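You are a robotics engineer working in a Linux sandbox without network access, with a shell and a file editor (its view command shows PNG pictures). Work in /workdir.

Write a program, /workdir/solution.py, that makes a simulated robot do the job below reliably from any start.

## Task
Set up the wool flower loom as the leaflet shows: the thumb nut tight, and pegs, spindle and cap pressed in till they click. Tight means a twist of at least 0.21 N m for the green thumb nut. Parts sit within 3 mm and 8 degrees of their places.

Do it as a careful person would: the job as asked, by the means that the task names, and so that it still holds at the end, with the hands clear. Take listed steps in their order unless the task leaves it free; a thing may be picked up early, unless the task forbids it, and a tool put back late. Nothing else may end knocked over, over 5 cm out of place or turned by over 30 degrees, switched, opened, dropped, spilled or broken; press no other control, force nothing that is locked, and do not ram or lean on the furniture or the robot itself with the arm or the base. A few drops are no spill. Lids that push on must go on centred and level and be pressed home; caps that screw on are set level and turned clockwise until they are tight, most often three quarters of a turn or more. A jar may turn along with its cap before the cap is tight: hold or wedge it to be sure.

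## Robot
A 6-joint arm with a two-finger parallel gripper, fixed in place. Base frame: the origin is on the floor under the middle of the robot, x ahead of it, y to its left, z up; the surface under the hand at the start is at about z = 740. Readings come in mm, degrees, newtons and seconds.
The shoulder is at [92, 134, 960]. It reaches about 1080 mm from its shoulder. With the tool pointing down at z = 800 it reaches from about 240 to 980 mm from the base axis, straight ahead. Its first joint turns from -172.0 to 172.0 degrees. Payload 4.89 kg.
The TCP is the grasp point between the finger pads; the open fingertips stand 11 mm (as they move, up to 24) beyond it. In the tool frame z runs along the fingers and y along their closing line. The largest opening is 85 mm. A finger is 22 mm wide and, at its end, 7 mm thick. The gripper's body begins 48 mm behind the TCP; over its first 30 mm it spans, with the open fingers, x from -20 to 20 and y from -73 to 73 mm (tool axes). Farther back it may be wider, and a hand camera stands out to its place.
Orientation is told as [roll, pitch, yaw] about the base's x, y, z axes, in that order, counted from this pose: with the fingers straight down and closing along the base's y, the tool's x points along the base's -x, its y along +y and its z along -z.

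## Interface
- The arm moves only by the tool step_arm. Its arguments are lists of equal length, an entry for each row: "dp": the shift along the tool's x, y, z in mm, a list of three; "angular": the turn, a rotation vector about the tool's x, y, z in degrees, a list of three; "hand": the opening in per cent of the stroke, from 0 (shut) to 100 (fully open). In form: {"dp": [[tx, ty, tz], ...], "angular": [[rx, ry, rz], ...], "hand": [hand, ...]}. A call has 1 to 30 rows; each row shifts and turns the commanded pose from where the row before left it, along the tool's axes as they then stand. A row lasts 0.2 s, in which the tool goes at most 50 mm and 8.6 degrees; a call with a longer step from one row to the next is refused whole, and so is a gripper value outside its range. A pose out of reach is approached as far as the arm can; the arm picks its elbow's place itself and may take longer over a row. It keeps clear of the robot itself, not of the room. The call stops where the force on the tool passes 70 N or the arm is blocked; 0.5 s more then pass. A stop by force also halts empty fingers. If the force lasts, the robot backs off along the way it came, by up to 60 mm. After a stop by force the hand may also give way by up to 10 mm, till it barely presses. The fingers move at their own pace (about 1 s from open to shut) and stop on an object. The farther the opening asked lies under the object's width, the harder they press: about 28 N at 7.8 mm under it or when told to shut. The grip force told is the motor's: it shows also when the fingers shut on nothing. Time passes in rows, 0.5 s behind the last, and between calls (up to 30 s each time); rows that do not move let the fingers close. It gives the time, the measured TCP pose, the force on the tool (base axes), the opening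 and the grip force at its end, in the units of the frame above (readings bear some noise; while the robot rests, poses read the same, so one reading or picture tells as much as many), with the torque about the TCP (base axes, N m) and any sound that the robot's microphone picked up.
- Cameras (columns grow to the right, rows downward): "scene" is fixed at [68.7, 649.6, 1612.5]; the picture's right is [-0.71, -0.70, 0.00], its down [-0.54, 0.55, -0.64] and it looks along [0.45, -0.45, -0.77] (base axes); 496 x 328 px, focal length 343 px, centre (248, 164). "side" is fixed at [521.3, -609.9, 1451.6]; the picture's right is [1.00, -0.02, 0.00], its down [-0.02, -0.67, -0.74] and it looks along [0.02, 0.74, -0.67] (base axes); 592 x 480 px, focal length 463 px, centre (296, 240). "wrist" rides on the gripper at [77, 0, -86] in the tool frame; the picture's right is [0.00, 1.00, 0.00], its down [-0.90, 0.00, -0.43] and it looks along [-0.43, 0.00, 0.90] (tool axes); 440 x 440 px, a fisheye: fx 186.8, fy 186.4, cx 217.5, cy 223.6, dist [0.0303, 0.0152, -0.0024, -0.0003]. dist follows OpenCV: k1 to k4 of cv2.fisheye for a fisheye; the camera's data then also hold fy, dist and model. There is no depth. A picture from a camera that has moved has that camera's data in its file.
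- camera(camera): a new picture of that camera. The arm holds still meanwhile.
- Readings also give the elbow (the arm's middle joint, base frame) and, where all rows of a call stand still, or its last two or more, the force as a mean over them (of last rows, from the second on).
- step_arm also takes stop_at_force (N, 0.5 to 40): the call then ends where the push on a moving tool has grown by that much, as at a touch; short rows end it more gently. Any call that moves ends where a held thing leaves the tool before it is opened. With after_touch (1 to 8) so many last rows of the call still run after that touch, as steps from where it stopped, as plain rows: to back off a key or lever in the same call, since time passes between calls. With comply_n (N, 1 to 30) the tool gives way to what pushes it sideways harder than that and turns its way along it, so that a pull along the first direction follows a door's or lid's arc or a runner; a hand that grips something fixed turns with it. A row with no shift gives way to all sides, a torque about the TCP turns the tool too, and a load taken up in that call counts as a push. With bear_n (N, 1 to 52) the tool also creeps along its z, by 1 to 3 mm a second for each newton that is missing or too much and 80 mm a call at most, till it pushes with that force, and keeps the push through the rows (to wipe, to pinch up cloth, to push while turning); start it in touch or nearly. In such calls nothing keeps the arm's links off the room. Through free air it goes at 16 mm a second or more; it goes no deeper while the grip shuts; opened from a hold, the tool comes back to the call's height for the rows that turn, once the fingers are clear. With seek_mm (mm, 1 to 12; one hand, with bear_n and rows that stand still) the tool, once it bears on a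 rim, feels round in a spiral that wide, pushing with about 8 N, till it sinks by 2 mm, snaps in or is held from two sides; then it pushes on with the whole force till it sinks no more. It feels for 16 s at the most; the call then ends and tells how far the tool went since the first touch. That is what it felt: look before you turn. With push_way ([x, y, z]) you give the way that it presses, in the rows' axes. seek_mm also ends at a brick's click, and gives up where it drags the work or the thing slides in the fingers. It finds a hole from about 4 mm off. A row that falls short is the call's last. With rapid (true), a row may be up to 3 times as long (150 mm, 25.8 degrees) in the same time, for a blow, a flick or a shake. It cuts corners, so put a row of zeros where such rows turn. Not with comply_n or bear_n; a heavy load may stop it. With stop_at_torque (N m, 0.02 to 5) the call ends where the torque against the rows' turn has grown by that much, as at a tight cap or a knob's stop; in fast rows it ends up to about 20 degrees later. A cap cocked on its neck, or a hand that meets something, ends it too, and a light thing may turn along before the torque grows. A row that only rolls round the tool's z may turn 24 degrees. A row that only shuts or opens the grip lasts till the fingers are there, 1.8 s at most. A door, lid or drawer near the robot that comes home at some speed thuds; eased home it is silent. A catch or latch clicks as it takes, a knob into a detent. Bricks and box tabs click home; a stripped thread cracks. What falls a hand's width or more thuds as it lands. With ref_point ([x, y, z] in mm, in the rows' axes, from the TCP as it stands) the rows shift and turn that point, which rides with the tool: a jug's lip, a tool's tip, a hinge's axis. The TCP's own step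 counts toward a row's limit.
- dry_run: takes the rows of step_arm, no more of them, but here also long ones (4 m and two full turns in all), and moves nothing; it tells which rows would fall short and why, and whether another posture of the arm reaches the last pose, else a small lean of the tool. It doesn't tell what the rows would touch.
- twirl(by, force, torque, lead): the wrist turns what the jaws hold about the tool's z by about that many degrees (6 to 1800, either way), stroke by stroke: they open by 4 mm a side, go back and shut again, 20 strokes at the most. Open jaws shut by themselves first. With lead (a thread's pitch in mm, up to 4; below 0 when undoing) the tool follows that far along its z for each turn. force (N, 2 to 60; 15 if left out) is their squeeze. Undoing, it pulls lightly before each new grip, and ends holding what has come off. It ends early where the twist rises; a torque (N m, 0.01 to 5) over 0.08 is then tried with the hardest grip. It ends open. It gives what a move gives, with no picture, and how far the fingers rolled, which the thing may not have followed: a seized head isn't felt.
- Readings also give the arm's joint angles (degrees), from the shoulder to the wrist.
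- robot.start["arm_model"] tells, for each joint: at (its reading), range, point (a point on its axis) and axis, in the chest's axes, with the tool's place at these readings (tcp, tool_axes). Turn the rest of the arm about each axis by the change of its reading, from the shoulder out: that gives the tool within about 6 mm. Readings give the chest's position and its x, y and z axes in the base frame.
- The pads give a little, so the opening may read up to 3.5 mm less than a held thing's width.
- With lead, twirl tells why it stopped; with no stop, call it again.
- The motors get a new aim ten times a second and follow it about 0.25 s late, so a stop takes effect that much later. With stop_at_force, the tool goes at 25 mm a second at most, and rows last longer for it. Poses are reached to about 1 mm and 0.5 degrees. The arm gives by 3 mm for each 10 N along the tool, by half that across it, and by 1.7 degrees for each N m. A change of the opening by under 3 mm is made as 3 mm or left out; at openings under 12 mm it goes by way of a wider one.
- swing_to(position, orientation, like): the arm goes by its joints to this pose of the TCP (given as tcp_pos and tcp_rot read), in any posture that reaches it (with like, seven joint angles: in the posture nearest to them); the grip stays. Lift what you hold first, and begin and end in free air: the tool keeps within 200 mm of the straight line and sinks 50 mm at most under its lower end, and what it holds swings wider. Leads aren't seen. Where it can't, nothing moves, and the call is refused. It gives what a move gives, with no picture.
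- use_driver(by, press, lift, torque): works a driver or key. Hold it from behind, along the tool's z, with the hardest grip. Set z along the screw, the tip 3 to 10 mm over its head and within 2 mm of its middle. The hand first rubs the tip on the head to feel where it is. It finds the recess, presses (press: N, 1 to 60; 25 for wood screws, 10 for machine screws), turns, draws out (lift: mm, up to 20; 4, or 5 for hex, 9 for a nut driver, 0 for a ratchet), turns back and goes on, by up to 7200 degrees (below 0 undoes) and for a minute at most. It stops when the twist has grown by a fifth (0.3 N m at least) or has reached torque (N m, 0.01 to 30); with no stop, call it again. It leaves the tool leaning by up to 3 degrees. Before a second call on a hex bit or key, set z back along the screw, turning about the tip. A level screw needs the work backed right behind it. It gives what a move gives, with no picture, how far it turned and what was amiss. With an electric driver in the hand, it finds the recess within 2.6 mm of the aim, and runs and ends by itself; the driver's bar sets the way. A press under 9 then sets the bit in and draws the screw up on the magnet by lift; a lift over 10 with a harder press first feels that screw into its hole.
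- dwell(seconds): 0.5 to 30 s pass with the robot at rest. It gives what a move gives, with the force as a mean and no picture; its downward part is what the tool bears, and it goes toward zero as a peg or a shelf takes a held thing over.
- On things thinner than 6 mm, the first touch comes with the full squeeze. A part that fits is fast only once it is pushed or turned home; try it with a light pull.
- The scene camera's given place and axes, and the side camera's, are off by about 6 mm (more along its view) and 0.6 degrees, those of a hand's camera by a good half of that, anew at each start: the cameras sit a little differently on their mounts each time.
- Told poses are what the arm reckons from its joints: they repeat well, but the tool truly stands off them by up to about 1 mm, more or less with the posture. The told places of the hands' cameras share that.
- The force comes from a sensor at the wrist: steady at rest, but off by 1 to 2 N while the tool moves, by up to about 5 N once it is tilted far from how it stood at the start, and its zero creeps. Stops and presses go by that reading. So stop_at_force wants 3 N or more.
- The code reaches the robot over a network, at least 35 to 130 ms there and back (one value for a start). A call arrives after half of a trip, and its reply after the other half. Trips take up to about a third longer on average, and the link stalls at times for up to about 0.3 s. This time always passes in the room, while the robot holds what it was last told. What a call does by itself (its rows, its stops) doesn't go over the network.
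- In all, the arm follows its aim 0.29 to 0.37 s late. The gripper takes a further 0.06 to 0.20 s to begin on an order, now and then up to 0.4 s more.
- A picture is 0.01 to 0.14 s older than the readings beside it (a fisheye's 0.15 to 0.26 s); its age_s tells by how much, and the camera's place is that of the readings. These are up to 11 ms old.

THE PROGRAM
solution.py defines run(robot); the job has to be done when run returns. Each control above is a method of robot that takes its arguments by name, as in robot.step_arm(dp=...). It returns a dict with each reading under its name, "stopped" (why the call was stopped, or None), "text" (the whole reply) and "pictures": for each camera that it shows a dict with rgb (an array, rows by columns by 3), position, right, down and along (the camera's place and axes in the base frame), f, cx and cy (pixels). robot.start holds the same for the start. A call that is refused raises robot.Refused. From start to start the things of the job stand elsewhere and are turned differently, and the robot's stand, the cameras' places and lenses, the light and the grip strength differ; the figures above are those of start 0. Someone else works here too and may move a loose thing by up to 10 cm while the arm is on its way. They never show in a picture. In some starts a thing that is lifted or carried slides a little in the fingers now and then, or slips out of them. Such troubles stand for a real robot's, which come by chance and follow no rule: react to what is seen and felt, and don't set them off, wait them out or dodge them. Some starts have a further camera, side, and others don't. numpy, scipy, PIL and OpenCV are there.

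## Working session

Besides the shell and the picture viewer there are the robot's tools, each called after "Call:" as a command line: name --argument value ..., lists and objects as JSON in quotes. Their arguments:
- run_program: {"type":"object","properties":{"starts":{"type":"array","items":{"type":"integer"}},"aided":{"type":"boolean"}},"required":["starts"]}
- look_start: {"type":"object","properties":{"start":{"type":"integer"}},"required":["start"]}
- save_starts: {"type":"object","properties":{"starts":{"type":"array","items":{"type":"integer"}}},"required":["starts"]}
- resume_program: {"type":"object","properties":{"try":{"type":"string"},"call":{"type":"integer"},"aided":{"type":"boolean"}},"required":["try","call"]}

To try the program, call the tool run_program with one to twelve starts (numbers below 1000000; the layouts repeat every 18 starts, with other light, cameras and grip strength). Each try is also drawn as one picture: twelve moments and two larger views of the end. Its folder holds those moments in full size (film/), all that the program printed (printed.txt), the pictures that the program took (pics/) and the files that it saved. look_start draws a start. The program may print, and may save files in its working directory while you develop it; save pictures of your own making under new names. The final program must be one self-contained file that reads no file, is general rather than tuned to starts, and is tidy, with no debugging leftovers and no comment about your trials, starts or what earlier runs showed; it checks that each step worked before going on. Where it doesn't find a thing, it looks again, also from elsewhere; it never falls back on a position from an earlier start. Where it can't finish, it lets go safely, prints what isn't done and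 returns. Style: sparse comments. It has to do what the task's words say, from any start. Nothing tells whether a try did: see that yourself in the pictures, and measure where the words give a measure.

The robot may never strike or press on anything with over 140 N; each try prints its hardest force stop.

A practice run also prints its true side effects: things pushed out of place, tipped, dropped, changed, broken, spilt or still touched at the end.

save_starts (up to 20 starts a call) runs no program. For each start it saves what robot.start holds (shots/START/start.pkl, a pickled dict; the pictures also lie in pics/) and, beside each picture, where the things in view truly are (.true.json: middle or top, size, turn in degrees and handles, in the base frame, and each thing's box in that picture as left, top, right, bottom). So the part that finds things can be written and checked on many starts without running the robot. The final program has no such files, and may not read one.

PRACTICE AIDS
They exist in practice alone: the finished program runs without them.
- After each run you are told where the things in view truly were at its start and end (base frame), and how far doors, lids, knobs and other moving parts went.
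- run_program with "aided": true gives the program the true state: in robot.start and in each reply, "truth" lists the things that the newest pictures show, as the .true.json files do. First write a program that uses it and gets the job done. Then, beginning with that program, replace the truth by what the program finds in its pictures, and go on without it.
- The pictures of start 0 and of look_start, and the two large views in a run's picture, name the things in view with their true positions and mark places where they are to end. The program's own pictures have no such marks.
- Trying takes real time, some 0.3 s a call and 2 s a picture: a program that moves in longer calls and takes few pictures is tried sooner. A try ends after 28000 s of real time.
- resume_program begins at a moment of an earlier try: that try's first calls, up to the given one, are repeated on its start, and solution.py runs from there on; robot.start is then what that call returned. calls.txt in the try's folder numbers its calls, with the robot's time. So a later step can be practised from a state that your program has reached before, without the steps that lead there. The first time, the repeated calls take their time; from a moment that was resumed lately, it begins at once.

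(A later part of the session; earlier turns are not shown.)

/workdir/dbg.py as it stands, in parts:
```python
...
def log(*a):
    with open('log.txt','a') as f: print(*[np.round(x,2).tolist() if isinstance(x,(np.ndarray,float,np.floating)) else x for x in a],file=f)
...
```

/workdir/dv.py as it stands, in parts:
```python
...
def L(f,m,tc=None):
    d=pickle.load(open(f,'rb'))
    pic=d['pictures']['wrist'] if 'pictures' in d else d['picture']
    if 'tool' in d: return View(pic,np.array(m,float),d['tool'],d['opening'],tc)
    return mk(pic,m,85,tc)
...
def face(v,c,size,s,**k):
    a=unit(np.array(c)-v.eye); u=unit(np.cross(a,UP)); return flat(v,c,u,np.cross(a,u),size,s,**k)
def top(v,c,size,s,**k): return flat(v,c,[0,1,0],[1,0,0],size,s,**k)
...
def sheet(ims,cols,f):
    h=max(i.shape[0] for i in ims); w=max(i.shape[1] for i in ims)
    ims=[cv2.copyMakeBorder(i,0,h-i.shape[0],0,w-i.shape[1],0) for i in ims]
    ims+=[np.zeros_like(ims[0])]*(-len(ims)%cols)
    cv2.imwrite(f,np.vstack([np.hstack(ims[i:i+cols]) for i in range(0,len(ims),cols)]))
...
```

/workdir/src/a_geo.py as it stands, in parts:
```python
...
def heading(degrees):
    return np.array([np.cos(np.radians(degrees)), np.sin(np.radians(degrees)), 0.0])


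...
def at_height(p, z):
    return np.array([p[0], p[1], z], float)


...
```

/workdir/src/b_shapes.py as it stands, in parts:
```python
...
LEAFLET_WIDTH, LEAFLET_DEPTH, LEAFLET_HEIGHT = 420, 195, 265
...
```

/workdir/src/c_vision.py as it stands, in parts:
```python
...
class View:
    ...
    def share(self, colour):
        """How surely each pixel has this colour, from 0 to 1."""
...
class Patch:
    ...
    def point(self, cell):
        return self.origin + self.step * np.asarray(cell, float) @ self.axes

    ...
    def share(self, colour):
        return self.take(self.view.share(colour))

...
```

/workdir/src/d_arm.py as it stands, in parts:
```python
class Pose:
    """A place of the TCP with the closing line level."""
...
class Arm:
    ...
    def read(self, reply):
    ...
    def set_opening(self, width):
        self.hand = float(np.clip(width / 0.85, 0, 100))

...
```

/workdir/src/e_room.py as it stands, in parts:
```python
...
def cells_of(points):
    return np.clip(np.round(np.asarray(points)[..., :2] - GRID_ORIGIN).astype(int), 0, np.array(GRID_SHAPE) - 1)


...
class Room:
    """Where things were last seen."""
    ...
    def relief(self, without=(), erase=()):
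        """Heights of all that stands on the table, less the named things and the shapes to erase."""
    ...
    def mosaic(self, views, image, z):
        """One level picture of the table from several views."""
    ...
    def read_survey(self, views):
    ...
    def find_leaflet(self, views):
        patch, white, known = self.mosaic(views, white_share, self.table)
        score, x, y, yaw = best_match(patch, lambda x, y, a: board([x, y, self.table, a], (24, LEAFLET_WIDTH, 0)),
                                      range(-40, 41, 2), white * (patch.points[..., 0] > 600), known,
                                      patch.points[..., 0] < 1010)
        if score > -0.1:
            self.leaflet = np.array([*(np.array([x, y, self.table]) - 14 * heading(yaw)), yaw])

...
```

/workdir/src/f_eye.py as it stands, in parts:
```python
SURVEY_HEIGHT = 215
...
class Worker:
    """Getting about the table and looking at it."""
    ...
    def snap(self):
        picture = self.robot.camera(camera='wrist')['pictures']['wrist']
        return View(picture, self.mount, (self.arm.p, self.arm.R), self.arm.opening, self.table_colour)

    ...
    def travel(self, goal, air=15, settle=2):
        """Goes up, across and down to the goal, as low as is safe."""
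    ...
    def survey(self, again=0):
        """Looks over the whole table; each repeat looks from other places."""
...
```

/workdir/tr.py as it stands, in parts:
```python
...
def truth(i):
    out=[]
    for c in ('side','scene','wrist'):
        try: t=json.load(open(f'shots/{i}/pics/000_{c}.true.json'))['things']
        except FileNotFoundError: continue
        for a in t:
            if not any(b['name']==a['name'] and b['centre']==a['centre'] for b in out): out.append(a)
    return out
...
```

```bash
cd /workdir; cat src/e_room.py src/f_eye.py
```

```text
GRID_ORIGIN, GRID_SHAPE = np.array([200.0, -560.0]), (950, 1620)
# Small parts on the map: the height at which their outline lies, and their full height.
CLUTTER = {'yellow': (7, 16), 'orange': (7, 16), 'spindle': (9, 26), 'nut': (11, 17), 'cap': (10, 21)}
LABEL = {kind: i + 1 for i, kind in enumerate(CLUTTER)}


def cells_of(points):
    return np.clip(np.round(np.asarray(points)[..., :2] - GRID_ORIGIN).astype(int), 0, np.array(GRID_SHAPE) - 1)


def stamp(raster, points, value):
    hull = cv2.convexHull(np.round((points[:, 1::-1] - GRID_ORIGIN[::-1]) * 16).astype(np.int32))
    cv2.fillConvexPoly(raster, hull, float(value), cv2.LINE_8, 4)


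def white_share(view):
    table = np.median(view.light[(view.share('table') > 0.9) & (view.clear > 0)])
    return view.share('grey') * np.clip(view.light / table * 4 - 2.2, 0, 1).astype(np.float32)


def flat_disc(radius, z):
    return lambda x, y, yaw: [circle(np.array([x, y, z]), UP, radius)]


class Room:
    """Where things were last seen."""

    def __init__(self):
        self.table = 740.0
        self.base = self.block = self.leaflet = None
        self.big = {}
        self.fitted = []
        self.labels = np.zeros(GRID_SHAPE, np.uint8)
        self.top = None
        self.stale = False

    def boards(self):
        return [board(pose, size)[0] for pose, size in ((self.base, BASE_SIZE), (self.block, BLOCK_SIZE)) if pose is not None]

    def solids(self, without=()):
        """All that is known by its shape."""
        pieces = [] if 'boards' in without else self.boards()
        if self.base is not None:
            for xy, radius, height in ((BOLT, 4, BOLT_HEIGHT), (BOLT + INDEX_RADIUS * heading(INDEX_ANGLE)[:2], 3, 13)):
                pieces.append(np.vstack([circle(on_board(self.base, xy, z), UP, radius) for z in (0, height)]))
        for kind, foot in list(self.big.items()) + self.fitted:
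            if kind not in without:
                pieces += guide_shape(foot[:3], UP, heading(foot[3])) if kind == 'guide' else turned(kind, foot[:3])
        return pieces

    def leaflet_pieces(self):
        if self.leaflet is None:
            return []
        half = LEAFLET_WIDTH / 2 + 10
        steps = [box((depth - 6, LEAFLET_DEPTH), (-half, half), (0, min(2 * depth + 30, LEAFLET_HEIGHT)))
                 for depth in range(0, 135, 15)]
        return [s @ turn(UP, self.leaflet[3]).T + self.leaflet[:3] for s in steps]

    def relief(self, without=(), erase=()):
        """Heights of all that stands on the table, less the named things and the shapes to erase."""
        heights = np.zeros(GRID_SHAPE, np.float32)
        for piece in sorted(self.solids(without) + self.leaflet_pieces(), key=lambda p: p[:, 2].max()):
            stamp(heights, piece, piece[:, 2].max() - self.table)
        clutter = np.array([0] + [top for _, top in CLUTTER.values()], np.float32)[self.labels]
        if len(erase):
            clutter[self.footprint(erase, 3.5)] = 0
        return Relief(np.maximum(heights, clutter), self.table)

    @staticmethod
    def footprint(pieces, margin):
        mask = np.zeros(GRID_SHAPE, np.float32)
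        for piece in pieces:
            stamp(mask, piece, 1)
        return grow(mask, margin) > 0

    def spots(self, kind):
        """Places where something of this part's colour lies, the likeliest first."""
        count, _, stats, middles = cv2.connectedComponentsWithStats((self.labels == LABEL[kind]).astype(np.uint8))
        order = sorted(range(1, count), key=lambda i: -stats[i, cv2.CC_STAT_AREA])
        return [at_height(middles[i, ::-1] + GRID_ORIGIN, self.table) for i in order if stats[i, cv2.CC_STAT_AREA] > 45]

    def mosaic(self, views, image, z):
        """One level picture of the table from several views."""
        total = seen = 0
        for view in views:
            patch = Patch(view, [680, 250, z], (360, 720), 2.5)
            weight = patch.clear * unit(view.eye - patch.points)[..., 2] ** 8
            total, seen = total + weight, seen + weight * patch.take(image(view))
        return patch, (seen / (total + 1e-9)).astype(np.float32), (total > 0.002).astype(np.float32)

    def read_survey(self, views):
        self.labels[:] = 0
        self.block = None
        patch, green, known = self.mosaic(views, lambda v: v.share('table'), self.table)
        green = cv2.morphologyEx((green * known > 0.7).astype(np.uint8), cv2.MORPH_OPEN, disk(6)) > 0
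        self.top = self.footprint([patch.points[green]], 0) | (False if self.top is None else self.top)
        for name, size in (('base', BASE_SIZE), ('block', BLOCK_SIZE)):
            if getattr(self, name) is None:
                z = self.table + size[2]
                patch, wood, known = self.mosaic(views, lambda v: v.share('wood'), z)
                taken = grow(patch.draw([b[1::2] for b in self.boards()]), 4)
                score, x, y, yaw = best_match(patch, lambda x, y, a: board([x, y, z, a], (*size[:2], 0)),
                                              range(-90, 90, 3), wood * (1 - taken), known)
                if score > 0.45:
                    setattr(self, name, np.array([x, y, z, yaw]))
                    self.fit_board(name, sorted(views, key=lambda v: apart(v.eye, (x, y)))[:2])
        self.find_leaflet(views)
        mounted = [kind for kind, _ in self.fitted]
        for kind, image, radius, height, least in (('disc', white_share, 66, DISC_THICK, 0.15),
                                                   ('bobbin', lambda v: v.share('wood'), 23, 60, 0.35),
                                                   ('guide', lambda v: v.share('blue'), 7, 68, 0.0)):
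            self.big.pop(kind, None)
            if kind not in mounted:
                patch, seen, known = self.mosaic(views, image, self.table + height)
                allowed = ~self.footprint(self.leaflet_pieces() + (self.boards() if kind == 'bobbin' else []), 1)
                allowed &= ndimage.minimum_filter(self.top, 2 * radius)
                if kind == 'bobbin' and 'disc' in self.big:
                    allowed &= ~self.footprint(turned('disc', self.big['disc'][:3]), 1)
                score, x, y, _ = best_match(patch, flat_disc(radius, self.table + height), [0], seen, known,
                                            allowed[tuple(np.moveaxis(cells_of(patch.points), -1, 0))])
                if score > least:
                    self.big[kind] = np.array([x, y, self.table + (8 if kind == 'guide' else 0), self.guide_yaw()])
        nearest = np.zeros(GRID_SHAPE, np.float32)
        for view in views:
            self.read_clutter(view, 1.25, nearest)
        self.stale = False

    def guide_yaw(self):
        return 90.0 if self.block is None else self.block[3] + 90

    def find_leaflet(self, views):
        patch, white, known = self.mosaic(views, white_share, self.table)
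        score, x, y, yaw = best_match(patch, lambda x, y, a: board([x, y, self.table, a], (24, LEAFLET_WIDTH, 0)),
                                      range(-40, 41, 2), white * (patch.points[..., 0] > 600), known,
                                      patch.points[..., 0] < 1010)
        if score > -0.1:
            self.leaflet = np.array([*(np.array([x, y, self.table]) - 14 * heading(yaw)), yaw])

    def fit_board(self, name, views):
        """Fits a board's outline from its last pose; returns how well it agrees."""
        pose, size = getattr(self, name), BASE_SIZE if name == 'base' else BLOCK_SIZE
        other = [b for b in self.boards() if apart(b.mean(0), pose) > 1] + self.solids(['boards'])
        sights = []
        for view in views:
            patch = Patch(view, pose[:3], np.hypot(*size[:2]) / 2 + 15, 1.5)
            parts = sum(patch.share(c) for c in ('orange', 'yellow', 'red', 'blue'))
            steep = unit(view.eye - patch.points)[..., 2] > 0.5
            weight = patch.clear * steep * (1 - np.clip(grow(patch.draw(other) + parts, 2), 0, 1))
            sights.append((patch, patch.share('wood'), weight))
        (x, y, yaw), agrees = fit_outline(sights, lambda x, y, a: board([x, y, pose[2], a], size), pose[[0, 1, 3]], (1.2, 1.2, 0.8), 0.5)
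        setattr(self, name, np.array([x, y, pose[2], yaw]))
        return agrees

    def read_clutter(self, view, cone, nearest=None):
        """Renews the map of small parts where the view looks down steeply enough."""
        radius = cone * (view.eye[2] - self.table)
        middle = np.round(view.eye[:2])
        found, sure = 0, None
        for kind, (level, _) in CLUTTER.items():
            patch = Patch(view, at_height(middle, self.table + level), radius, 1.0)
            hidden = grow(patch.draw(self.solids() + self.leaflet_pieces()), 1 + radius / 70 if kind == 'spindle' else 1) > 0
            mask = (patch.share(COLOUR_OF[kind]) > 0.5) & (patch.clear > 0.9)
            if kind == 'spindle':
                mask = cv2.morphologyEx((mask & ~hidden & (grow(found > 0, 2) == 0)).astype(np.uint8), cv2.MORPH_OPEN, disk(2.5)) > 0
            else:
                mask &= patch.draw(self.solids(['boards']) + self.leaflet_pieces()) == 0
                mask = cv2.morphologyEx(mask.astype(np.uint8), cv2.MORPH_OPEN, disk(1.5)) > 0
            found = np.where(mask, LABEL[kind], found)
            sure = ~hidden & (patch.clear > 0.9) if sure is None else sure
        steep = unit(view.eye - patch.points)[..., 2]
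        cells = tuple(np.moveaxis(cells_of(patch.points), -1, 0))
        renew = (sure | (found > 0)) & (steep > 1 / np.hypot(1, cone))
        if nearest is not None:
            renew &= steep > nearest[cells]
            nearest[cells] = np.where(renew, steep, nearest[cells])
        self.labels[cells] = np.where(renew & self.top[cells], found, self.labels[cells])


class Relief:
    """Heights above the table, for checking what the hand would touch."""

    def __init__(self, heights, table):
        self.table = table
        self.grown = {0: heights}

    def under(self, points, margin):
        if margin not in self.grown:
            kernel = disk(margin) if margin < 7 else np.ones((2 * margin + 1,) * 2, np.uint8)
            self.grown[margin] = cv2.dilate(self.grown[0], kernel)
        cells = cells_of(points)
        return self.grown[margin][cells[..., 0], cells[..., 1]]

    def gap(self, points, margin, ground=True):
        """The least height of the points above what lies within margin of them."""
        under = self.under(points, margin)
        gaps = points[:, 2] - self.table - under
        return float(np.min(gaps if ground else gaps[under > 0], initial=1e3))


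SURVEY_HEIGHT = 215
WRIST_SKIN = np.vstack([skin(piece, 12) for piece in WRIST_PIECES])


@lru_cache(maxsize=None)
def hand_skin(opening):
    return (np.vstack([skin(piece, 3) for piece in finger_pieces(opening)]),
            np.vstack([skin(piece, 6) for piece in body_pieces(opening)]))


class Worker:
    """Getting about the table and looking at it."""

    def __init__(self, robot):
        self.robot = robot
        self.arm = Arm(robot)
        self.room = Room()
        self.mount = np.zeros(6)
        self.table_colour = None
        self.load = np.zeros((0, 3))

    def snap(self):
        picture = self.robot.camera(camera='wrist')['pictures']['wrist']
        return View(picture, self.mount, (self.arm.p, self.arm.R), self.arm.opening, self.table_colour)

    def fits(self, pose, opening, relief, margin, air=0.0):
        """Whether the arm reaches the pose with the fingers margin away from things, and all of it air above them."""
        spare, wrist = self.arm.kin.solve(pose)
        if spare < 0:
            return False
        fingers, body = hand_skin(round(opening))
        wide = max(margin, 4)
        return (relief.gap(pose.world(fingers), margin, air > 0) > max(air, 1)
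                and relief.gap(pose.world(body), wide) > max(air, 3)
                and relief.gap(pose.world(WRIST_SKIN), wide + 4) > max(air, 6)
                and relief.gap(wrist, 50) > 60)

    def open_way(self, stations, relief, air):
        opening = max(self.arm.opening, self.arm.hand * 0.85) if not len(self.load) else self.arm.opening
        for a, b in zip(stations, stations[1:]):
            count = int(max(np.linalg.norm(b.p - a.p) / 15, abs(b.yaw - a.yaw) / 6, abs(b.lean - a.lean) / 6)) + 1
            for i in range(count + 1):
                pose = a.towards(b, i / count)
                if not self.fits(pose, opening, relief, 12, air) or relief.gap(pose.world(self.load), 12) < air:
                    return False
        return True

    def travel(self, goal, air=15, settle=2):
        """Goes up, across and down to the goal, as low as is safe."""
        arm, relief = self.arm, self.room.relief()
        here, goal = arm.aim, arm.kin.unwound(goal)
        middle = here.towards(goal, 0.5)
        radius = np.hypot(*middle.p[:2])
        inner = Pose(middle.p * np.clip(radius, 560, 780) / radius, middle.yaw)
        ways = [[here, goal], [here, inner, goal], [here, Pose(inner.p, here.yaw), Pose(inner.p, goal.yaw), goal]]
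        low = min(here.p[2], goal.p[2])
        for z in np.arange(low, max(here.p[2], goal.p[2], self.room.table + 330) + 12, 12):
            for way in ways:
                way = [s.lifted(max(z, s.p[2]) if s is here or s is goal else z) for s in way]
                if self.open_way(way, relief, air):
                    step, turn_step = (25, 6) if len(self.load) else (45, 8)
                    if not arm.move(way[0], way[0], *way[1:], way[-1], goal, step=step, turn_step=turn_step, settle=settle):
                        raise Failed('the arm was stopped on its way: %s' % arm.stopped)
                    return
        raise Failed('no free way for the arm')

    def vantage(self, point, height, yaw=None):
        """A free pose with the camera above the point, or as nearly so as the arm reaches."""
        relief, out = self.room.relief(), bearing(point)
        wish = self.arm.aim.yaw if yaw is None else yaw
        for back, lean, rise in ((0, 0, 0), (0, 0, 30), (0, 20, 20), (50, 20, 20), (100, 25, 20), (160, 30, 30), (0, 0, 120)):
            yaws = sorted(out + np.arange(-150, 151, 30), key=lambda a: abs(a - wish)) if lean == 0 else [out]
            for a in yaws:
                eye = at_height(point, self.room.table + height + rise) - back * heading(out)
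                pose = self.arm.kin.unwound(pose_with(CAMERA, eye, a, lean))
                if self.fits(pose, 85, relief, 12, 16):
                    return pose
        raise Failed('no place to look from')

    def survey(self, again=0):
        """Looks over the whole table; each repeat looks from other places."""
        shift = [(0, 0), (-110, 125), (90, -100), (-60, -110)][again % 4]
        places = [(690 + shift[0], y + shift[1]) for y in (-130, 120, 370, 620)]
        self.arm.set_opening(85)
        views = []
        for x, y in places if self.arm.p[1] < 250 else places[::-1]:
            scale = min(1.0, 900 / np.hypot(x, y))
            self.travel(Pose([x * scale, y, self.room.table + SURVEY_HEIGHT], 0), air=40)
            views.append(self.snap())
        if self.table_colour is None:
            self.table_colour = np.median([v.table_colour for v in views], 0)
        self.room.read_survey(views)
        return views

    def hole_places(self, name, pose):
        holes = [(GUIDE_HOLE, 5.8), (SPINDLE_HOLE, 4.4)] if name == 'base' else [(xy, 4.0) for xy in BLOCK_HOLES]
        return [(xy, radius, on_board(pose, xy)) for xy, radius in holes]

    def holes_seen(self, view, name, pose, search):
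        near = [h for h in self.hole_places(name, pose) if unit(view.eye - h[2])[2] > 0.72]
        spots = [(xy, dark_spot(view, place, radius, search)) for xy, radius, place in near]
        return [(xy, view.project(spot)) for xy, spot in spots if spot is not None]

    def calibrate(self, survey):
        """Finds how the camera truly sits on the hand, and the boards' exact poses, from their holes."""
        room = self.room
        names = ['base'] + ['block'] * (room.block is not None)
        for name in names:
            pose = getattr(room, name)
            ways = [pose, np.array([*pose[:3], wrap(pose[3] + 180)])]
            setattr(room, name, max(ways, key=lambda p: sum(len(self.holes_seen(v, name, p, 14)) for v in survey)))
        aim = on_board(room.base, (-10, -100))
        out = self.arm.kin.pan(Pose(aim, 0))
        views = []
        for yaw, lean, height in ((0, 25, 180), (0, -30, 160), (90, 25, 180), (150, 0, 175), (60, 0, 175),
                                  (-30, 0, 175), (-120, 0, 175), (-90, 25, 180), (-90, -30, 160)):
            eye = aim + height * UP - height * np.tan(np.radians(lean + (8 if lean else 0))) * heading(out + yaw)
            for rise in range(0, 100, 15):
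                pose = pose_with(CAMERA, eye + rise * UP, out + yaw, lean)
                if self.fits(pose, 85, room.relief(), 12, 16):
                    self.travel(pose)
                    views.append(self.snap())
                    break
        self.adjust(views, names)
        return views

    def adjust(self, views, names):
        room = self.room
        x = np.concatenate([self.mount, [0]] + [getattr(room, name)[[0, 1, 3]] for name in names])

        def poses(x):
            return [np.array([a, b, getattr(room, name)[2] + x[6], yaw]) for name, (a, b, yaw) in zip(names, x[7:].reshape(-1, 3))]

        def misfit(x):
            for view in views:
                view.place(x[:6])
            boards = poses(x)
            errors = [(view.project(on_board(boards[k], xy)) - pixel) / 0.25 for view, k, xy, pixel in marks]
            return np.concatenate(errors + [x[:7] / [4, 4, 4, 0.5, 0.5, 0.5, 1.5], (x[7:] - first) / 30])

        first = x[7:].copy()
        for search in (13, 4):
            marks = [(view, k, xy, pixel) for view in views for k, pose in enumerate(poses(x))
                     for xy, pixel in self.holes_seen(view, names[k], pose, search)]
            if sum(k == 0 for _, k, _, _ in marks) < 8:
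                raise Failed("the base's holes are not found")
            result = least_squares(misfit, x, loss='soft_l1')
            x = result.x
            misfit(x)
        self.mount = x[:6]
        for name, pose in zip(names, poses(x)):
            setattr(room, name, pose)
        room.table += x[6]
        return result, marks
```

```bash
cd /workdir; cat build.sh dbg.py x1.py lib.py dv.py tr.py
```

```text
#!/bin/bash
cd /workdir; cat src/*.py $@ > solution.py; python3 -m py_compile solution.py

import pickle, time, traceback
_snap=Worker.snap; _n=[0]
def log(*a):
    with open('log.txt','a') as f: print(*[np.round(x,2).tolist() if isinstance(x,(np.ndarray,float,np.floating)) else x for x in a],file=f)
def snap(self):
    v=_snap(self); _n[0]+=1
    import sys
    pickle.dump(dict(picture=v.picture,tool=v.tool,opening=v.opening,mount=self.mount,tc=self.table_colour,who=sys._getframe(1).f_code.co_name,truth=self.arm.reply.get('truth')),open('v%03d.pkl'%_n[0],'wb'))
    return v
Worker.snap=snap
def run(robot):
    w=Worker(robot)
    s=w.survey(); log(w.room.base,w.room.block,w.room.leaflet,w.room.big)
    v=w.calibrate(s); log(w.mount,w.room.base,w.room.block,w.room.table,len(v))
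import glob
for _f in sorted(glob.glob('/workdir/src/*.py')): exec(compile(open(_f).read(),_f,'exec'))
exec(open('/workdir/dv.py').read())
from tr import *
np.set_printoptions(precision=2,suppress=True,linewidth=160)
import pickle,glob
def L(f,m,tc=None):
    d=pickle.load(open(f,'rb'))
    pic=d['pictures']['wrist'] if 'pictures' in d else d['picture']
    if 'tool' in d: return View(pic,np.array(m,float),d['tool'],d['opening'],tc)
    return mk(pic,m,85,tc)
def mk(pic,m=np.zeros(6),op=85,tc=None):
    A=np.array([pic[k] for k in ('right','down','along')]); T=np.array([[0,1,0],[-.9028,0,-.43],[-.43,0,.9028]])
    R=A.T@T; p=np.array(pic['position'])-R@[77.3,0,-85.7]
    return View(pic,np.array(m,float),(p,R),op,tc)
def bgr(v): return np.ascontiguousarray(v.rgb[...,::-1])
def flat(v,c,u,w,size,s,grid=5,gamma=.8):
    size=np.broadcast_to(size,2)
    X,Y=np.meshgrid((np.arange(int(size[0]*s))+.5)/s-size[0]/2,(np.arange(int(size[1]*s))+.5)/s-size[1]/2)
    P=np.array(c,float)+X[...,None]*np.array(u)+Y[...,None]*np.array(w)
    uv=v.project(P).astype(np.float32); im=cv2.remap(bgr(v),uv[...,0],uv[...,1],cv2.INTER_CUBIC)
    im=(255*(np.clip(im,0,255)/255)**gamma).astype(np.uint8)
    if grid:
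      for i in np.arange(-int(size[0]/2/grid),size[0]/2/grid):
        for j in np.arange(-int(size[1]/2/grid),size[1]/2/grid):
            cv2.circle(im,(int((i*grid+size[0]/2)*s),int((j*grid+size[1]/2)*s)),2 if i==0 or j==0 else 1,(255,255,0) if (i%2==0 and j%2==0) else (255,0,0),-1)
    return im
def face(v,c,size,s,**k):
    a=unit(np.array(c)-v.eye); u=unit(np.cross(a,UP)); return flat(v,c,u,np.cross(a,u),size,s,**k)
def top(v,c,size,s,**k): return flat(v,c,[0,1,0],[1,0,0],size,s,**k)
def overlay(v,c,half,step,shapes,level=True):
    p=Patch(v,c,half,step,level); im=(255*(np.clip(p.take(bgr(v)),0,255)/255)**.8).astype(np.uint8)
    im[p.clear<.5]//=2
    for s in shapes:
        cs,_=cv2.findContours((p.draw(s,2)>.5).astype(np.uint8),cv2.RETR_LIST,cv2.CHAIN_APPROX_NONE); cv2.drawContours(im,cs,-1,(255,255,0),1)
    return im
def sheet(ims,cols,f):
    h=max(i.shape[0] for i in ims); w=max(i.shape[1] for i in ims)
    ims=[cv2.copyMakeBorder(i,0,h-i.shape[0],0,w-i.shape[1],0) for i in ims]
    ims+=[np.zeros_like(ims[0])]*(-len(ims)%cols)
    cv2.imwrite(f,np.vstack([np.hstack(ims[i:i+cols]) for i in range(0,len(ims),cols)]))
def views(run,who=None,mount=None):
    out=[]
    for f in sorted(glob.glob(f'/workdir/runs/{run}/v*.pkl')):
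        d=pickle.load(open(f,'rb'))
        if who is None or d['who']==who:
            v=View(d['picture'],d['mount'] if mount is None else np.array(mount,float),d['tool'],d['opening'],d['tc']); v.file=f; v.d=d; out.append(v)
    return out
class FakeRobot:
    def __init__(s): s.start=start(0)
import json,glob,pickle,numpy as np
def truth(i):
    out=[]
    for c in ('side','scene','wrist'):
        try: t=json.load(open(f'shots/{i}/pics/000_{c}.true.json'))['things']
        except FileNotFoundError: continue
        for a in t:
            if not any(b['name']==a['name'] and b['centre']==a['centre'] for b in out): out.append(a)
    return out
def start(i): return pickle.load(open(f'shots/{i}/start.pkl','rb'))
```

View /workdir/start0/pics/000_side.png

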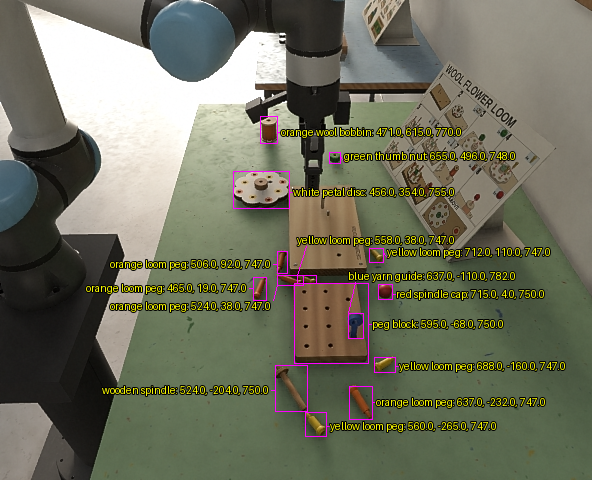

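```bash
cd /workdir; ls runs; ls v | head -80; python3 -c "
from tr import *
for t in truth(0): print({k:v for k,v in t.items() if k!='box'})
"
```

```text
002_start1
003_start3
004_start3
005_start3
006_start3
008_start0
008_start10
008_start15
008_start3
008_start6
008_start7
a.png
all_scene0.png
all_scene1.png
all_side0.png
all_side1.png
all_wrist0.png
all_wrist1.png
b.png
g.png
{'name': 'white petal disc', 'centre': [456.0, 354.0, 755.0], 'size': [140.0, 140.0, 30.0], 'yaw': 20.0, 'tilt': 0, 'foot_top_z': [740.0, 770.0]}
{'name': 'orange wool bobbin', 'centre': [471.0, 615.0, 770.0], 'size': [48.0, 48.0, 60.0], 'yaw': 29.0, 'tilt': 0, 'foot_top_z': [740.0, 800.0]}
{'name': 'blue yarn guide', 'centre': [637.0, -110.0, 782.0], 'size': [10.0, 26.0, 69.0], 'yaw': -90.0, 'tilt': 0, 'foot_top_z': [748.0, 817.0]}
{'name': 'green thumb nut', 'centre': [655.0, 496.0, 748.0], 'size': [31.0, 31.0, 16.0], 'yaw': -70.0, 'tilt': 0, 'foot_top_z': [740.0, 756.0]}
{'name': 'orange loom peg', 'centre': [465.0, 19.0, 747.0], 'size': [16.0, 16.0, 57.0], 'yaw': 75.0, 'tilt': 87, 'foot_top_z': [737.0, 756.0]}
{'name': 'orange loom peg', 'centre': [506.0, 92.0, 747.0], 'size': [16.0, 16.0, 57.0], 'yaw': -101.0, 'tilt': 87, 'foot_top_z': [737.0, 756.0]}
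{'name': 'orange loom peg', 'centre': [637.0, -232.0, 747.0], 'size': [16.0, 16.0, 57.0], 'yaw': -141.0, 'tilt': 87, 'foot_top_z': [736.0, 758.0]}
{'name': 'orange loom peg', 'centre': [524.0, 38.0, 747.0], 'size': [16.0, 16.0, 57.0], 'yaw': -132.0, 'tilt': 87, 'foot_top_z': [736.0, 758.0]}
{'name': 'yellow loom peg', 'centre': [712.0, 110.0, 747.0], 'size': [16.0, 16.0, 41.0], 'yaw': 47.0, 'tilt': 85, 'foot_top_z': [736.0, 758.0]}
{'name': 'yellow loom peg', 'centre': [558.0, 38.0, 747.0], 'size': [16.0, 16.0, 41.0], 'yaw': -130.0, 'tilt': 85, 'foot_top_z': [734.0, 759.0]}
{'name': 'yellow loom peg', 'centre': [688.0, -160.0, 747.0], 'size': [16.0, 16.0, 41.0], 'yaw': -36.0, 'tilt': 85, 'foot_top_z': [736.0, 758.0]}
{'name': 'yellow loom peg', 'centre': [560.0, -265.0, 747.0], 'size': [16.0, 16.0, 41.0], 'yaw': -167.0, 'tilt': 85, 'foot_top_z': [736.0, 758.0]}
{'name': 'wooden spindle', 'centre': [524.0, -204.0, 750.0], 'size': [26.0, 26.0, 88.0], 'yaw': -121.0, 'tilt': 96, 'foot_top_z': [730.0, 770.0]}
{'name': 'red spindle cap', 'centre': [715.0, 4.0, 750.0], 'size': [26.0, 26.0, 20.0], 'yaw': -5.0, 'tilt': 0, 'foot_top_z': [740.0, 760.0]}
{'name': 'peg block', 'centre': [595.0, -68.0, 750.0], 'size': [170.0, 126.0, 20.0], 'yaw': -90.0, 'tilt': 0, 'foot_top_z': [740.0, 760.0]}
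```

```bash
cd /workdir; python3 - <<'E'
import re
s=open('src/f_eye.py').read()
old=s[s.index("        shift = [(0, 0), (-110, 125)"):s.index("        if self.table_colour is None:")]
new='''        dx, dy, yaw = [(0, 0, -90), (-110, 110, 90), (60, -70, -90), (-60, 40, 0)][again % 4]
        places = [np.array([640.0 + dx, y + dy]) for y in range(-260, 621, 220)]
        self.arm.set_opening(85)
        views = []
        for place in places if self.arm.p[1] < 200 else places[::-1]:
            place *= min(1.0, 900 / np.hypot(*place))
            self.travel(Pose(at_height(place, self.room.table + SURVEY_HEIGHT), yaw), air=40)
            views.append(self.snap())
'''
s=s.replace(old,new); open('src/f_eye.py','w').write(s)
s=open('src/e_room.py').read()
old=s[s.index("    def find_leaflet"):s.index("    def fit_board")]
new='''    def find_leaflet(self, views):
        """Finds its lower edge: a white strip with the table in front of it and at both ends."""
        patch, white, known = self.mosaic(views, white_share, self.table)
        green = self.mosaic(views, lambda v: v.share('table'), self.table)[1]
        half, best = LEAFLET_WIDTH / 2, 2.0
        across, along = 2.5 * np.mgrid[-80:81, -100:101]
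        for yaw in range(-36, 37, 2):
            c, s, _ = heading(yaw)
            depth, side = c * across + s * along, np.abs(c * along - s * across)
            zones = ((white, 0, 20, 0, half), (green, -30, -5, 0, half), (green, -5, 15, half + 8, half + 35))
            kernels = [(depth > a) & (depth < b) & (side >= low) & (side < high) for _, a, b, low, high in zones]
            score = sum(cv2.filter2D(zone[0] * known, -1, (k / k.sum()).astype(np.float32)) for zone, k in zip(zones, kernels))
            cell = np.unravel_index(np.argmax(score), score.shape)
            if score[cell] > best:
                best, self.leaflet = score[cell], np.array([*patch.point(cell), yaw])
        return best

'''
s=s.replace(old,new); open('src/e_room.py','w').write(s)
E
cat > x1.py <<'E'
def run(robot):
    w=Worker(robot)
    s=w.survey(); log(w.room.base,w.room.block,w.room.leaflet,w.room.big)
E
./build.sh dbg.py x1.py
```

```text
(no output)
```

Call:
run_program --starts '[0,3,7,10,15]'

```text
start 0: the program ran to its end; ended at 13 s after 10 calls; force stops 0; side effects: none; picture: runs/009_start0/film.png
truly, at the start (base frame, mm): white petal disc middle [456.0, 354.0, 755.0], turned 20.0 degrees; orange wool bobbin middle [471.0, 615.0, 770.0], turned 29.0 degrees; blue yarn guide middle [637.0, -110.0, 782.0], turned -90.0 degrees; green thumb nut middle [655.0, 496.0, 748.0], turned -70.0 degrees; orange loom peg middle [465.0, 19.0, 747.0], turned 75.0 degrees; orange loom peg middle [506.0, 92.0, 747.0], turned -101.0 degrees; orange loom peg middle [637.0, -232.0, 747.0], turned -141.0 degrees; orange loom peg middle [524.0, 38.0, 747.0], turned -132.0 degrees; yellow loom peg middle [712.0, 110.0, 747.0], turned 47.0 degrees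; yellow loom peg middle [558.0, 38.0, 747.0], turned -130.0 degrees; yellow loom peg middle [688.0, -160.0, 747.0], turned -36.0 degrees; yellow loom peg middle [560.0, -265.0, 747.0], turned -167.0 degrees; wooden spindle middle [524.0, -204.0, 750.0], turned -121.0 degrees; red spindle cap middle [715.0, 4.0, 750.0], turned -5.0 degrees; peg block middle [595.0, -68.0, 750.0], turned -90.0 degrees
truly, at the end (base frame, mm): white petal disc middle [456.0, 354.0, 755.0], turned 20.0 degrees; orange wool bobbin middle [471.0, 615.0, 770.0], turned 29.0 degrees; blue yarn guide middle [637.0, -110.0, 782.0], turned -90.0 degrees; green thumb nut middle [655.0, 496.0, 748.0], turned -70.0 degrees; orange loom peg middle [465.0, 19.0, 747.0], turned 75.0 degrees; orange loom peg middle [506.0, 92.0, 747.0], turned -101.0 degrees; orange loom peg middle [637.0, -232.0, 747.0], turned -141.0 degrees; orange loom peg middle [524.0, 38.0, 747.0], turned -132.0 degrees; yellow loom peg middle [712.0, 110.0, 747.0], turned 47.0 degrees; yellow loom peg middle [558.0, 38.0, 747.0], turned -130.0 degrees; yellow loom peg middle [688.0, -160.0, 747.0], turned -36.0 degrees; yellow loom peg middle [560.0, -265.0, 747.0], turned -167.0 degrees; wooden spindle middle [524.0, -204.0, 750.0], turned -121.0 degrees; red spindle cap middle [715.0, 4.0, 750.0], turned -5.0 degrees; leaflet middle [915.0, 312.0, 873.0], turned -78.0 degrees

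start 3: the program ran to its end; ended at 13 s after 10 calls; force stops 0; side effects: none; picture: runs/009_start3/film.png
truly, at the start (base frame, mm): white petal disc middle [680.0, 561.0, 755.0], turned -173.0 degrees; orange wool bobbin middle [655.0, 738.0, 770.0], turned -140.0 degrees; blue yarn guide middle [637.0, -10.0, 782.0], turned -90.0 degrees; green thumb nut middle [456.0, 657.0, 748.0], turned -123.0 degrees; orange loom peg middle [621.0, -178.0, 747.0], turned 122.0 degrees; orange loom peg middle [465.0, 358.0, 747.0], turned -147.0 degrees; orange loom peg middle [662.0, -60.0, 747.0], turned -54.0 degrees; orange loom peg middle [714.0, -2.0, 747.0], turned 40.0 degrees; yellow loom peg middle [460.0, 154.0, 747.0], turned 105.0 degrees; yellow loom peg middle [482.0, 8.0, 747.0], turned 43.0 degrees; yellow loom peg middle [698.0, 294.0, 747.0], turned -17.0 degrees; yellow loom peg middle [700.0, -81.0, 747.0], turned 57.0 degrees; wooden spindle middle [469.0, 272.0, 750.0], turned 89.0 degrees; red spindle cap middle [418.0, -65.0, 750.0], turned 95.0 degrees; peg block middle [595.0, 32.0, 750.0], turned -90.0 degrees; leaflet middle [925.0, 287.0, 873.0], turned -82.0 degrees
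truly, at the end (base frame, mm): white petal disc middle [680.0, 561.0, 755.0], turned -173.0 degrees; orange wool bobbin middle [655.0, 738.0, 770.0], turned -140.0 degrees; blue yarn guide middle [637.0, -10.0, 782.0], turned -90.0 degrees; green thumb nut middle [456.0, 657.0, 748.0], turned -123.0 degrees; orange loom peg middle [621.0, -178.0, 747.0], turned 122.0 degrees; orange loom peg middle [465.0, 358.0, 747.0], turned -147.0 degrees; orange loom peg middle [662.0, -60.0, 747.0], turned -54.0 degrees; orange loom peg middle [714.0, -2.0, 747.0], turned 40.0 degrees; yellow loom peg middle [460.0, 154.0, 747.0], turned 105.0 degrees; yellow loom peg middle [482.0, 8.0, 747.0], turned 43.0 degrees; yellow loom peg middle [698.0, 294.0, 747.0], turned -17.0 degrees; yellow loom peg middle [700.0, -81.0, 747.0], turned 57.0 degrees; wooden spindle middle [469.0, 272.0, 750.0], turned 89.0 degrees; red spindle cap middle [418.0, -65.0, 750.0], turned 95.0 degrees

start 7: the program ran to its end; ended at 13 s after 10 calls; force stops 0; side effects: none; picture: runs/009_start7/film.png
truly, at the start (base frame, mm): white petal disc middle [705.0, 631.0, 755.0], turned 157.0 degrees; orange wool bobbin middle [465.0, 809.0, 770.0], turned 31.0 degrees; blue yarn guide middle [586.0, 1.0, 782.0], turned -121.0 degrees; green thumb nut middle [397.0, 614.0, 748.0], turned -165.0 degrees; orange loom peg middle [544.0, 291.0, 747.0], turned 85.0 degrees; orange loom peg middle [533.0, 378.0, 747.0], turned 89.0 degrees; orange loom peg middle [798.0, 123.0, 747.0], turned 122.0 degrees; orange loom peg middle [788.0, 16.0, 747.0], turned -84.0 degrees; yellow loom peg middle [759.0, -9.0, 747.0], turned 57.0 degrees; yellow loom peg middle [698.0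, 193.0, 747.0], turned 61.0 degrees; yellow loom peg middle [546.0, 352.0, 747.0], turned 168.0 degrees; yellow loom peg middle [558.0, -118.0, 747.0], turned -116.0 degrees; wooden spindle middle [774.0, 427.0, 750.0], turned -108.0 degrees; red spindle cap middle [825.0, -122.0, 750.0], turned 120.0 degrees; peg block middle [571.0, 59.0, 750.0], turned -121.0 degrees
truly, at the end (base frame, mm): white petal disc middle [705.0, 631.0, 755.0], turned 157.0 degrees; orange wool bobbin middle [465.0, 809.0, 770.0], turned 31.0 degrees; blue yarn guide middle [586.0, 1.0, 782.0], turned -121.0 degrees; green thumb nut middle [397.0, 614.0, 748.0], turned -165.0 degrees; orange loom peg middle [544.0, 291.0, 747.0], turned 85.0 degrees; orange loom peg middle [533.0, 378.0, 747.0], turned 89.0 degrees; orange loom peg middle [798.0, 123.0, 747.0], turned 122.0 degrees; orange loom peg middle [788.0, 16.0, 747.0], turned -84.0 degrees; yellow loom peg middle [759.0, -9.0, 747.0], turned 57.0 degrees; yellow loom peg middle [698.0, 193.0, 747.0], turned 61.0 degrees; yellow loom peg middle [546.0, 352.0, 747.0], turned 168.0 degrees; yellow loom peg middle [558.0, -118.0, 747.0], turned -116.0 degrees; wooden spindle middle [774.0, 427.0, 750.0], turned -108.0 degrees; red spindle cap middle [825.0, -122.0, 750.0], turned 120.0 degrees; leaflet middle [965.0, 393.0, 873.0], turned -83.0 degrees

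start 10: the program ran to its end; ended at 14 s after 10 calls; force stops 0; side effects: none; picture: runs/009_start10/film.png
truly, at the start (base frame, mm): white petal disc middle [869.0, 472.0, 755.0], turned 160.0 degrees; orange wool bobbin middle [677.0, 468.0, 770.0], turned -134.0 degrees; blue yarn guide middle [779.0, -74.0, 782.0], turned -88.0 degrees; green thumb nut middle [787.0, 735.0, 748.0], turned 137.0 degrees; orange loom peg middle [661.0, -159.0, 747.0], turned -25.0 degrees; orange loom peg middle [608.0, 197.0, 747.0], turned -154.0 degrees; orange loom peg middle [729.0, 62.0, 747.0], turned -100.0 degrees; orange loom peg middle [825.0, 40.0, 747.0], turned 33.0 degrees; yellow loom peg middle [660.0, 4.0, 747.0], turned 144.0 degrees; yellow loom peg middle [642.0, 255.0, 747.0], turned 89.0 degrees; yellow loom peg middle [788.0, -197.0, 747.0], turned -166.0 degrees; yellow loom peg middle [857.0, -53.0, 747.0], turned 99.0 degrees; wooden spindle middle [566.0, 97.0, 750.0], turned -81.0 degrees; red spindle cap middle [750.0, -174.0, 750.0], turned 1.0 degrees; peg block middle [735.0, -33.0, 750.0], turned -88.0 degrees
truly, at the end (base frame, mm): white petal disc middle [869.0, 472.0, 755.0], turned 160.0 degrees; orange wool bobbin middle [677.0, 468.0, 770.0], turned -134.0 degrees; blue yarn guide middle [779.0, -74.0, 782.0], turned -88.0 degrees; green thumb nut middle [787.0, 735.0, 748.0], turned 137.0 degrees; orange loom peg middle [661.0, -159.0, 747.0], turned -25.0 degrees; orange loom peg middle [608.0, 197.0, 747.0], turned -154.0 degrees; orange loom peg middle [729.0, 62.0, 747.0], turned -100.0 degrees; orange loom peg middle [825.0, 40.0, 747.0], turned 33.0 degrees; yellow loom peg middle [660.0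, 4.0, 747.0], turned 144.0 degrees; yellow loom peg middle [642.0, 255.0, 747.0], turned 89.0 degrees; yellow loom peg middle [788.0, -197.0, 747.0], turned -166.0 degrees; yellow loom peg middle [857.0, -53.0, 747.0], turned 99.0 degrees; wooden spindle middle [566.0, 97.0, 750.0], turned -81.0 degrees; red spindle cap middle [750.0, -174.0, 750.0], turned 1.0 degrees

start 15: the program ran to its end; ended at 13 s after 10 calls; force stops 0; side effects: none; picture: runs/009_start15/film.png
truly, at the start (base frame, mm): white petal disc middle [665.0, 481.0, 755.0], turned 38.0 degrees; orange wool bobbin middle [563.0, 721.0, 770.0], turned 127.0 degrees; blue yarn guide middle [637.0, -60.0, 782.0], turned -90.0 degrees; green thumb nut middle [451.0, 299.0, 748.0], turned -102.0 degrees; orange loom peg middle [668.0, -5.0, 747.0], turned -96.0 degrees; orange loom peg middle [670.0, -150.0, 747.0], turned 54.0 degrees; orange loom peg middle [702.0, -48.0, 747.0], turned -52.0 degrees; orange loom peg middle [707.0, -90.0, 747.0], turned -2.0 degrees; yellow loom peg middle [477.0, -111.0, 747.0], turned -46.0 degrees; yellow loom peg middle [631.0, -118.0, 747.0], turned 42.0 degrees; yellow loom peg middle [731.0, 91.0, 747.0], turned 46.0 degrees; yellow loom peg middle [559.0, 87.0, 747.0], turned -93.0 degrees; wooden spindle middle [718.0, 32.0, 750.0], turned -144.0 degrees; red spindle cap middle [611.0, -179.0, 750.0], turned 177.0 degrees; peg block middle [595.0, -18.0, 750.0], turned -90.0 degrees; leaflet middle [887.0, 224.0, 873.0], turned -89.0 degrees
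truly, at the end (base frame, mm): white petal disc middle [665.0, 481.0, 755.0], turned 38.0 degrees; orange wool bobbin middle [563.0, 721.0, 770.0], turned 127.0 degrees; blue yarn guide middle [637.0, -60.0, 782.0], turned -90.0 degrees; green thumb nut middle [451.0, 299.0, 748.0], turned -102.0 degrees; orange loom peg middle [668.0, -5.0, 747.0], turned -96.0 degrees; orange loom peg middle [670.0, -150.0, 747.0], turned 54.0 degrees; orange loom peg middle [702.0, -48.0, 747.0], turned -52.0 degrees; orange loom peg middle [707.0, -90.0, 747.0], turned -2.0 degrees; yellow loom peg middle [477.0, -111.0, 747.0], turned -46.0 degrees; yellow loom peg middle [731.0, 91.0, 747.0], turned 46.0 degrees; yellow loom peg middle [559.0, 87.0, 747.0], turned -93.0 degrees; wooden spindle middle [718.0, 32.0, 750.0], turned -144.0 degrees; red spindle cap middle [611.0, -179.0, 750.0], turned 177.0 degrees
```

```bash
cd /workdir; cat runs/009_start*/log.txt; cat >> dv.py <<'E'
def room_pic(room,vs,scale=1):
    ims=[room.mosaic(vs,lambda v:v.rgb[...,c],room.table)[1] for c in (2,1,0)]
    patch=room.mosaic(vs[:1],lambda v:v.light,room.table)[0]
    im=(255*(np.clip(np.dstack(ims),0,255)/255)**.8).astype(np.uint8)
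    h=room.relief().grown[0][tuple(np.moveaxis(cells_of(patch.points),-1,0))]
    e=(cv2.morphologyEx(h,cv2.MORPH_GRADIENT,np.ones((2,2)))>1)
    im[e]=(255,0,255)
    return cv2.resize(im,None,fx=scale,fy=scale)
E
cat > t1.py <<'E'
from lib import *
ims=[]
for s in (0,3,7,10,15):
    vs=views(f'009_start{s}'); r=Room(); r.read_survey(vs); print(s,r.find_leaflet(vs),r.leaflet); ims.append(room_pic(r,vs))
sheet(ims,2,'v/a.png')
E
python3 t1.py
```

```text
[603.75, 199.65, 762.0, 0.24] [594.61, -66.07, 760.0, 0.27] [820.0, 292.5, 740.0, 10.0] {'disc': array([457.5       , 355.        , 740.        ,  90.26681791]), 'bobbin': array([475.        , 615.        , 740.        ,  90.26681791]), 'guide': array([ 635.        , -112.5       ,  748.        ,   90.26681791])}
[753.02, 249.37, 762.0, 0.15] [733.59, -33.3, 760.0, 1.9] [962.5, 157.5, 740.0, -12.0] {'disc': array([867.5       , 470.        , 740.        ,  91.89687683]), 'bobbin': array([675.        , 467.5       , 740.        ,  91.89687683]), 'guide': array([777.5       , -75.        , 748.        ,  91.89687683])}
[600.95, 252.88, 762.0, 0.23] [591.68, -15.52, 760.0, 0.16] [785.0, 225.0, 740.0, 0.0] {'disc': array([660.        , 482.5       , 740.        ,  90.16207863]), 'bobbin': array([562.5       , 722.5       , 740.        ,  90.16207863]), 'guide': array([632.5       , -57.5       , 748.        ,  90.16207863])}
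[606.14, 304.68, 762.0, -0.17] [596.67, 34.48, 760.0, 0.08] [827.5, 277.5, 740.0, 6.0] {'disc': array([680.       , 562.5      , 740.       ,  90.0811398]), 'bobbin': array([655.       , 737.5      , 740.       ,  90.0811398]), 'guide': array([637.5      ,  -5.       , 748.       ,  90.0811398])}
[658.26, 348.38, 762.0, -0.0] [574.71, 57.32, 760.0, -30.65] [872.5, 380.0, 740.0, 6.0] {'disc': array([707.5       , 630.        , 740.        ,  59.34895795]), 'bobbin': array([475.        , 802.5       , 740.        ,  59.34895795]), 'guide': array([592.5       ,   0.        , 748.        ,  59.34895795])}
0 2.826702 [820.  292.5 740.   10. ]
3 2.8549175 [827.5 277.5 740.    6. ]
7 2.914148 [872.5 380.  740.    6. ]
10 2.9398112 [962.5 157.5 740.  -12. ]
15 2.8395112 [785. 225. 740.   0.]
```

View /workdir/v/a.png

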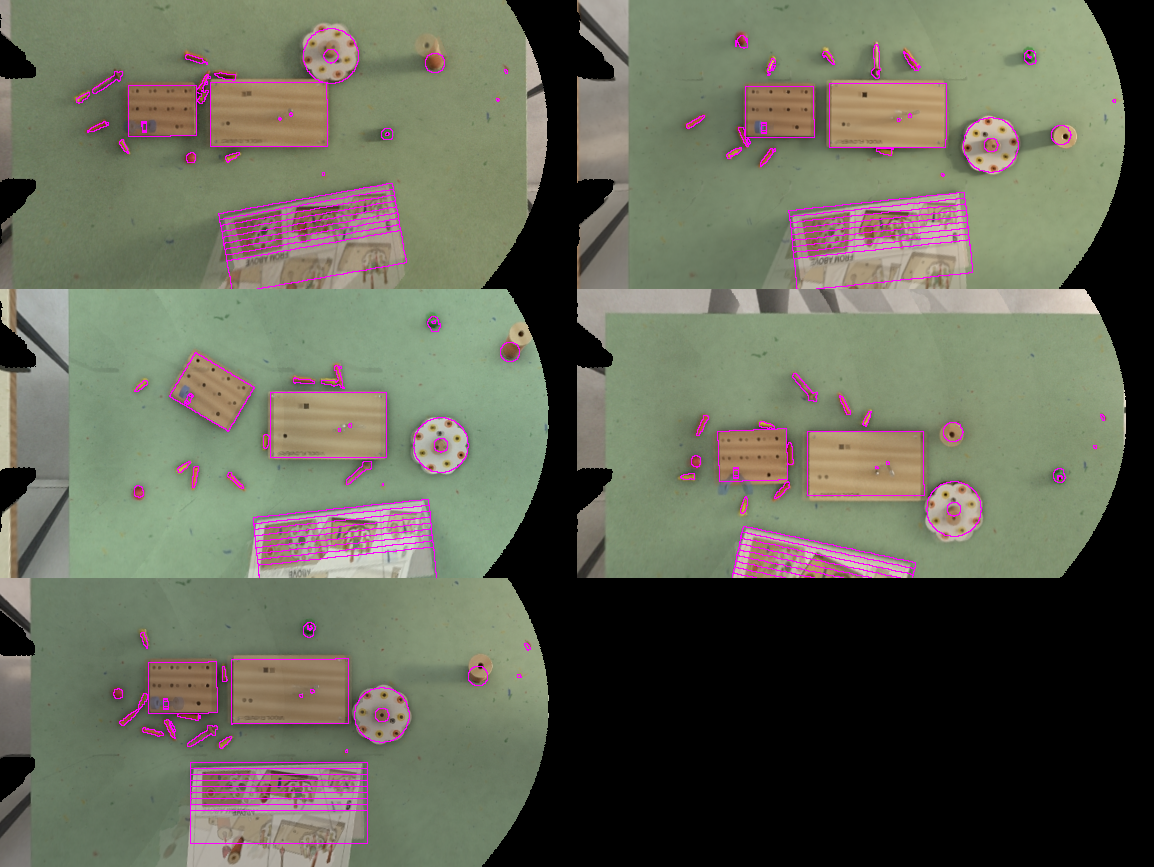

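```bash
cd /workdir; cat > t1.py <<'E'
from lib import *
m=[-2.36,2.34,-4.66,.56,-.34,.19]
ims=[]
for n in ('base0','base1','base2'):
    v=L(f'runs/004_start3/{n}.pkl',m); print(v.eye); ims.append(face(v,[612,350,780],90,5,grid=0))
for n in ('disc0','disc1'):
    v=L(f'runs/004_start3/{n}.pkl',m); print(v.eye); ims.append(top(v,[680,561,753],150,3,grid=0))
v=L(f'runs/004_start3/nut1.pkl',m); ims.append(face(v,[456,657,748],45,10,grid=0))
sheet(ims,3,'v/a.png')
E
python3 t1.py
```

```text
[589.72 342.65 915.22]
[589.91 216.32 894.3 ]
[444.53 342.64 854.46]
[679.35 559.45 891.92]
[515.2  557.12 840.73]
```

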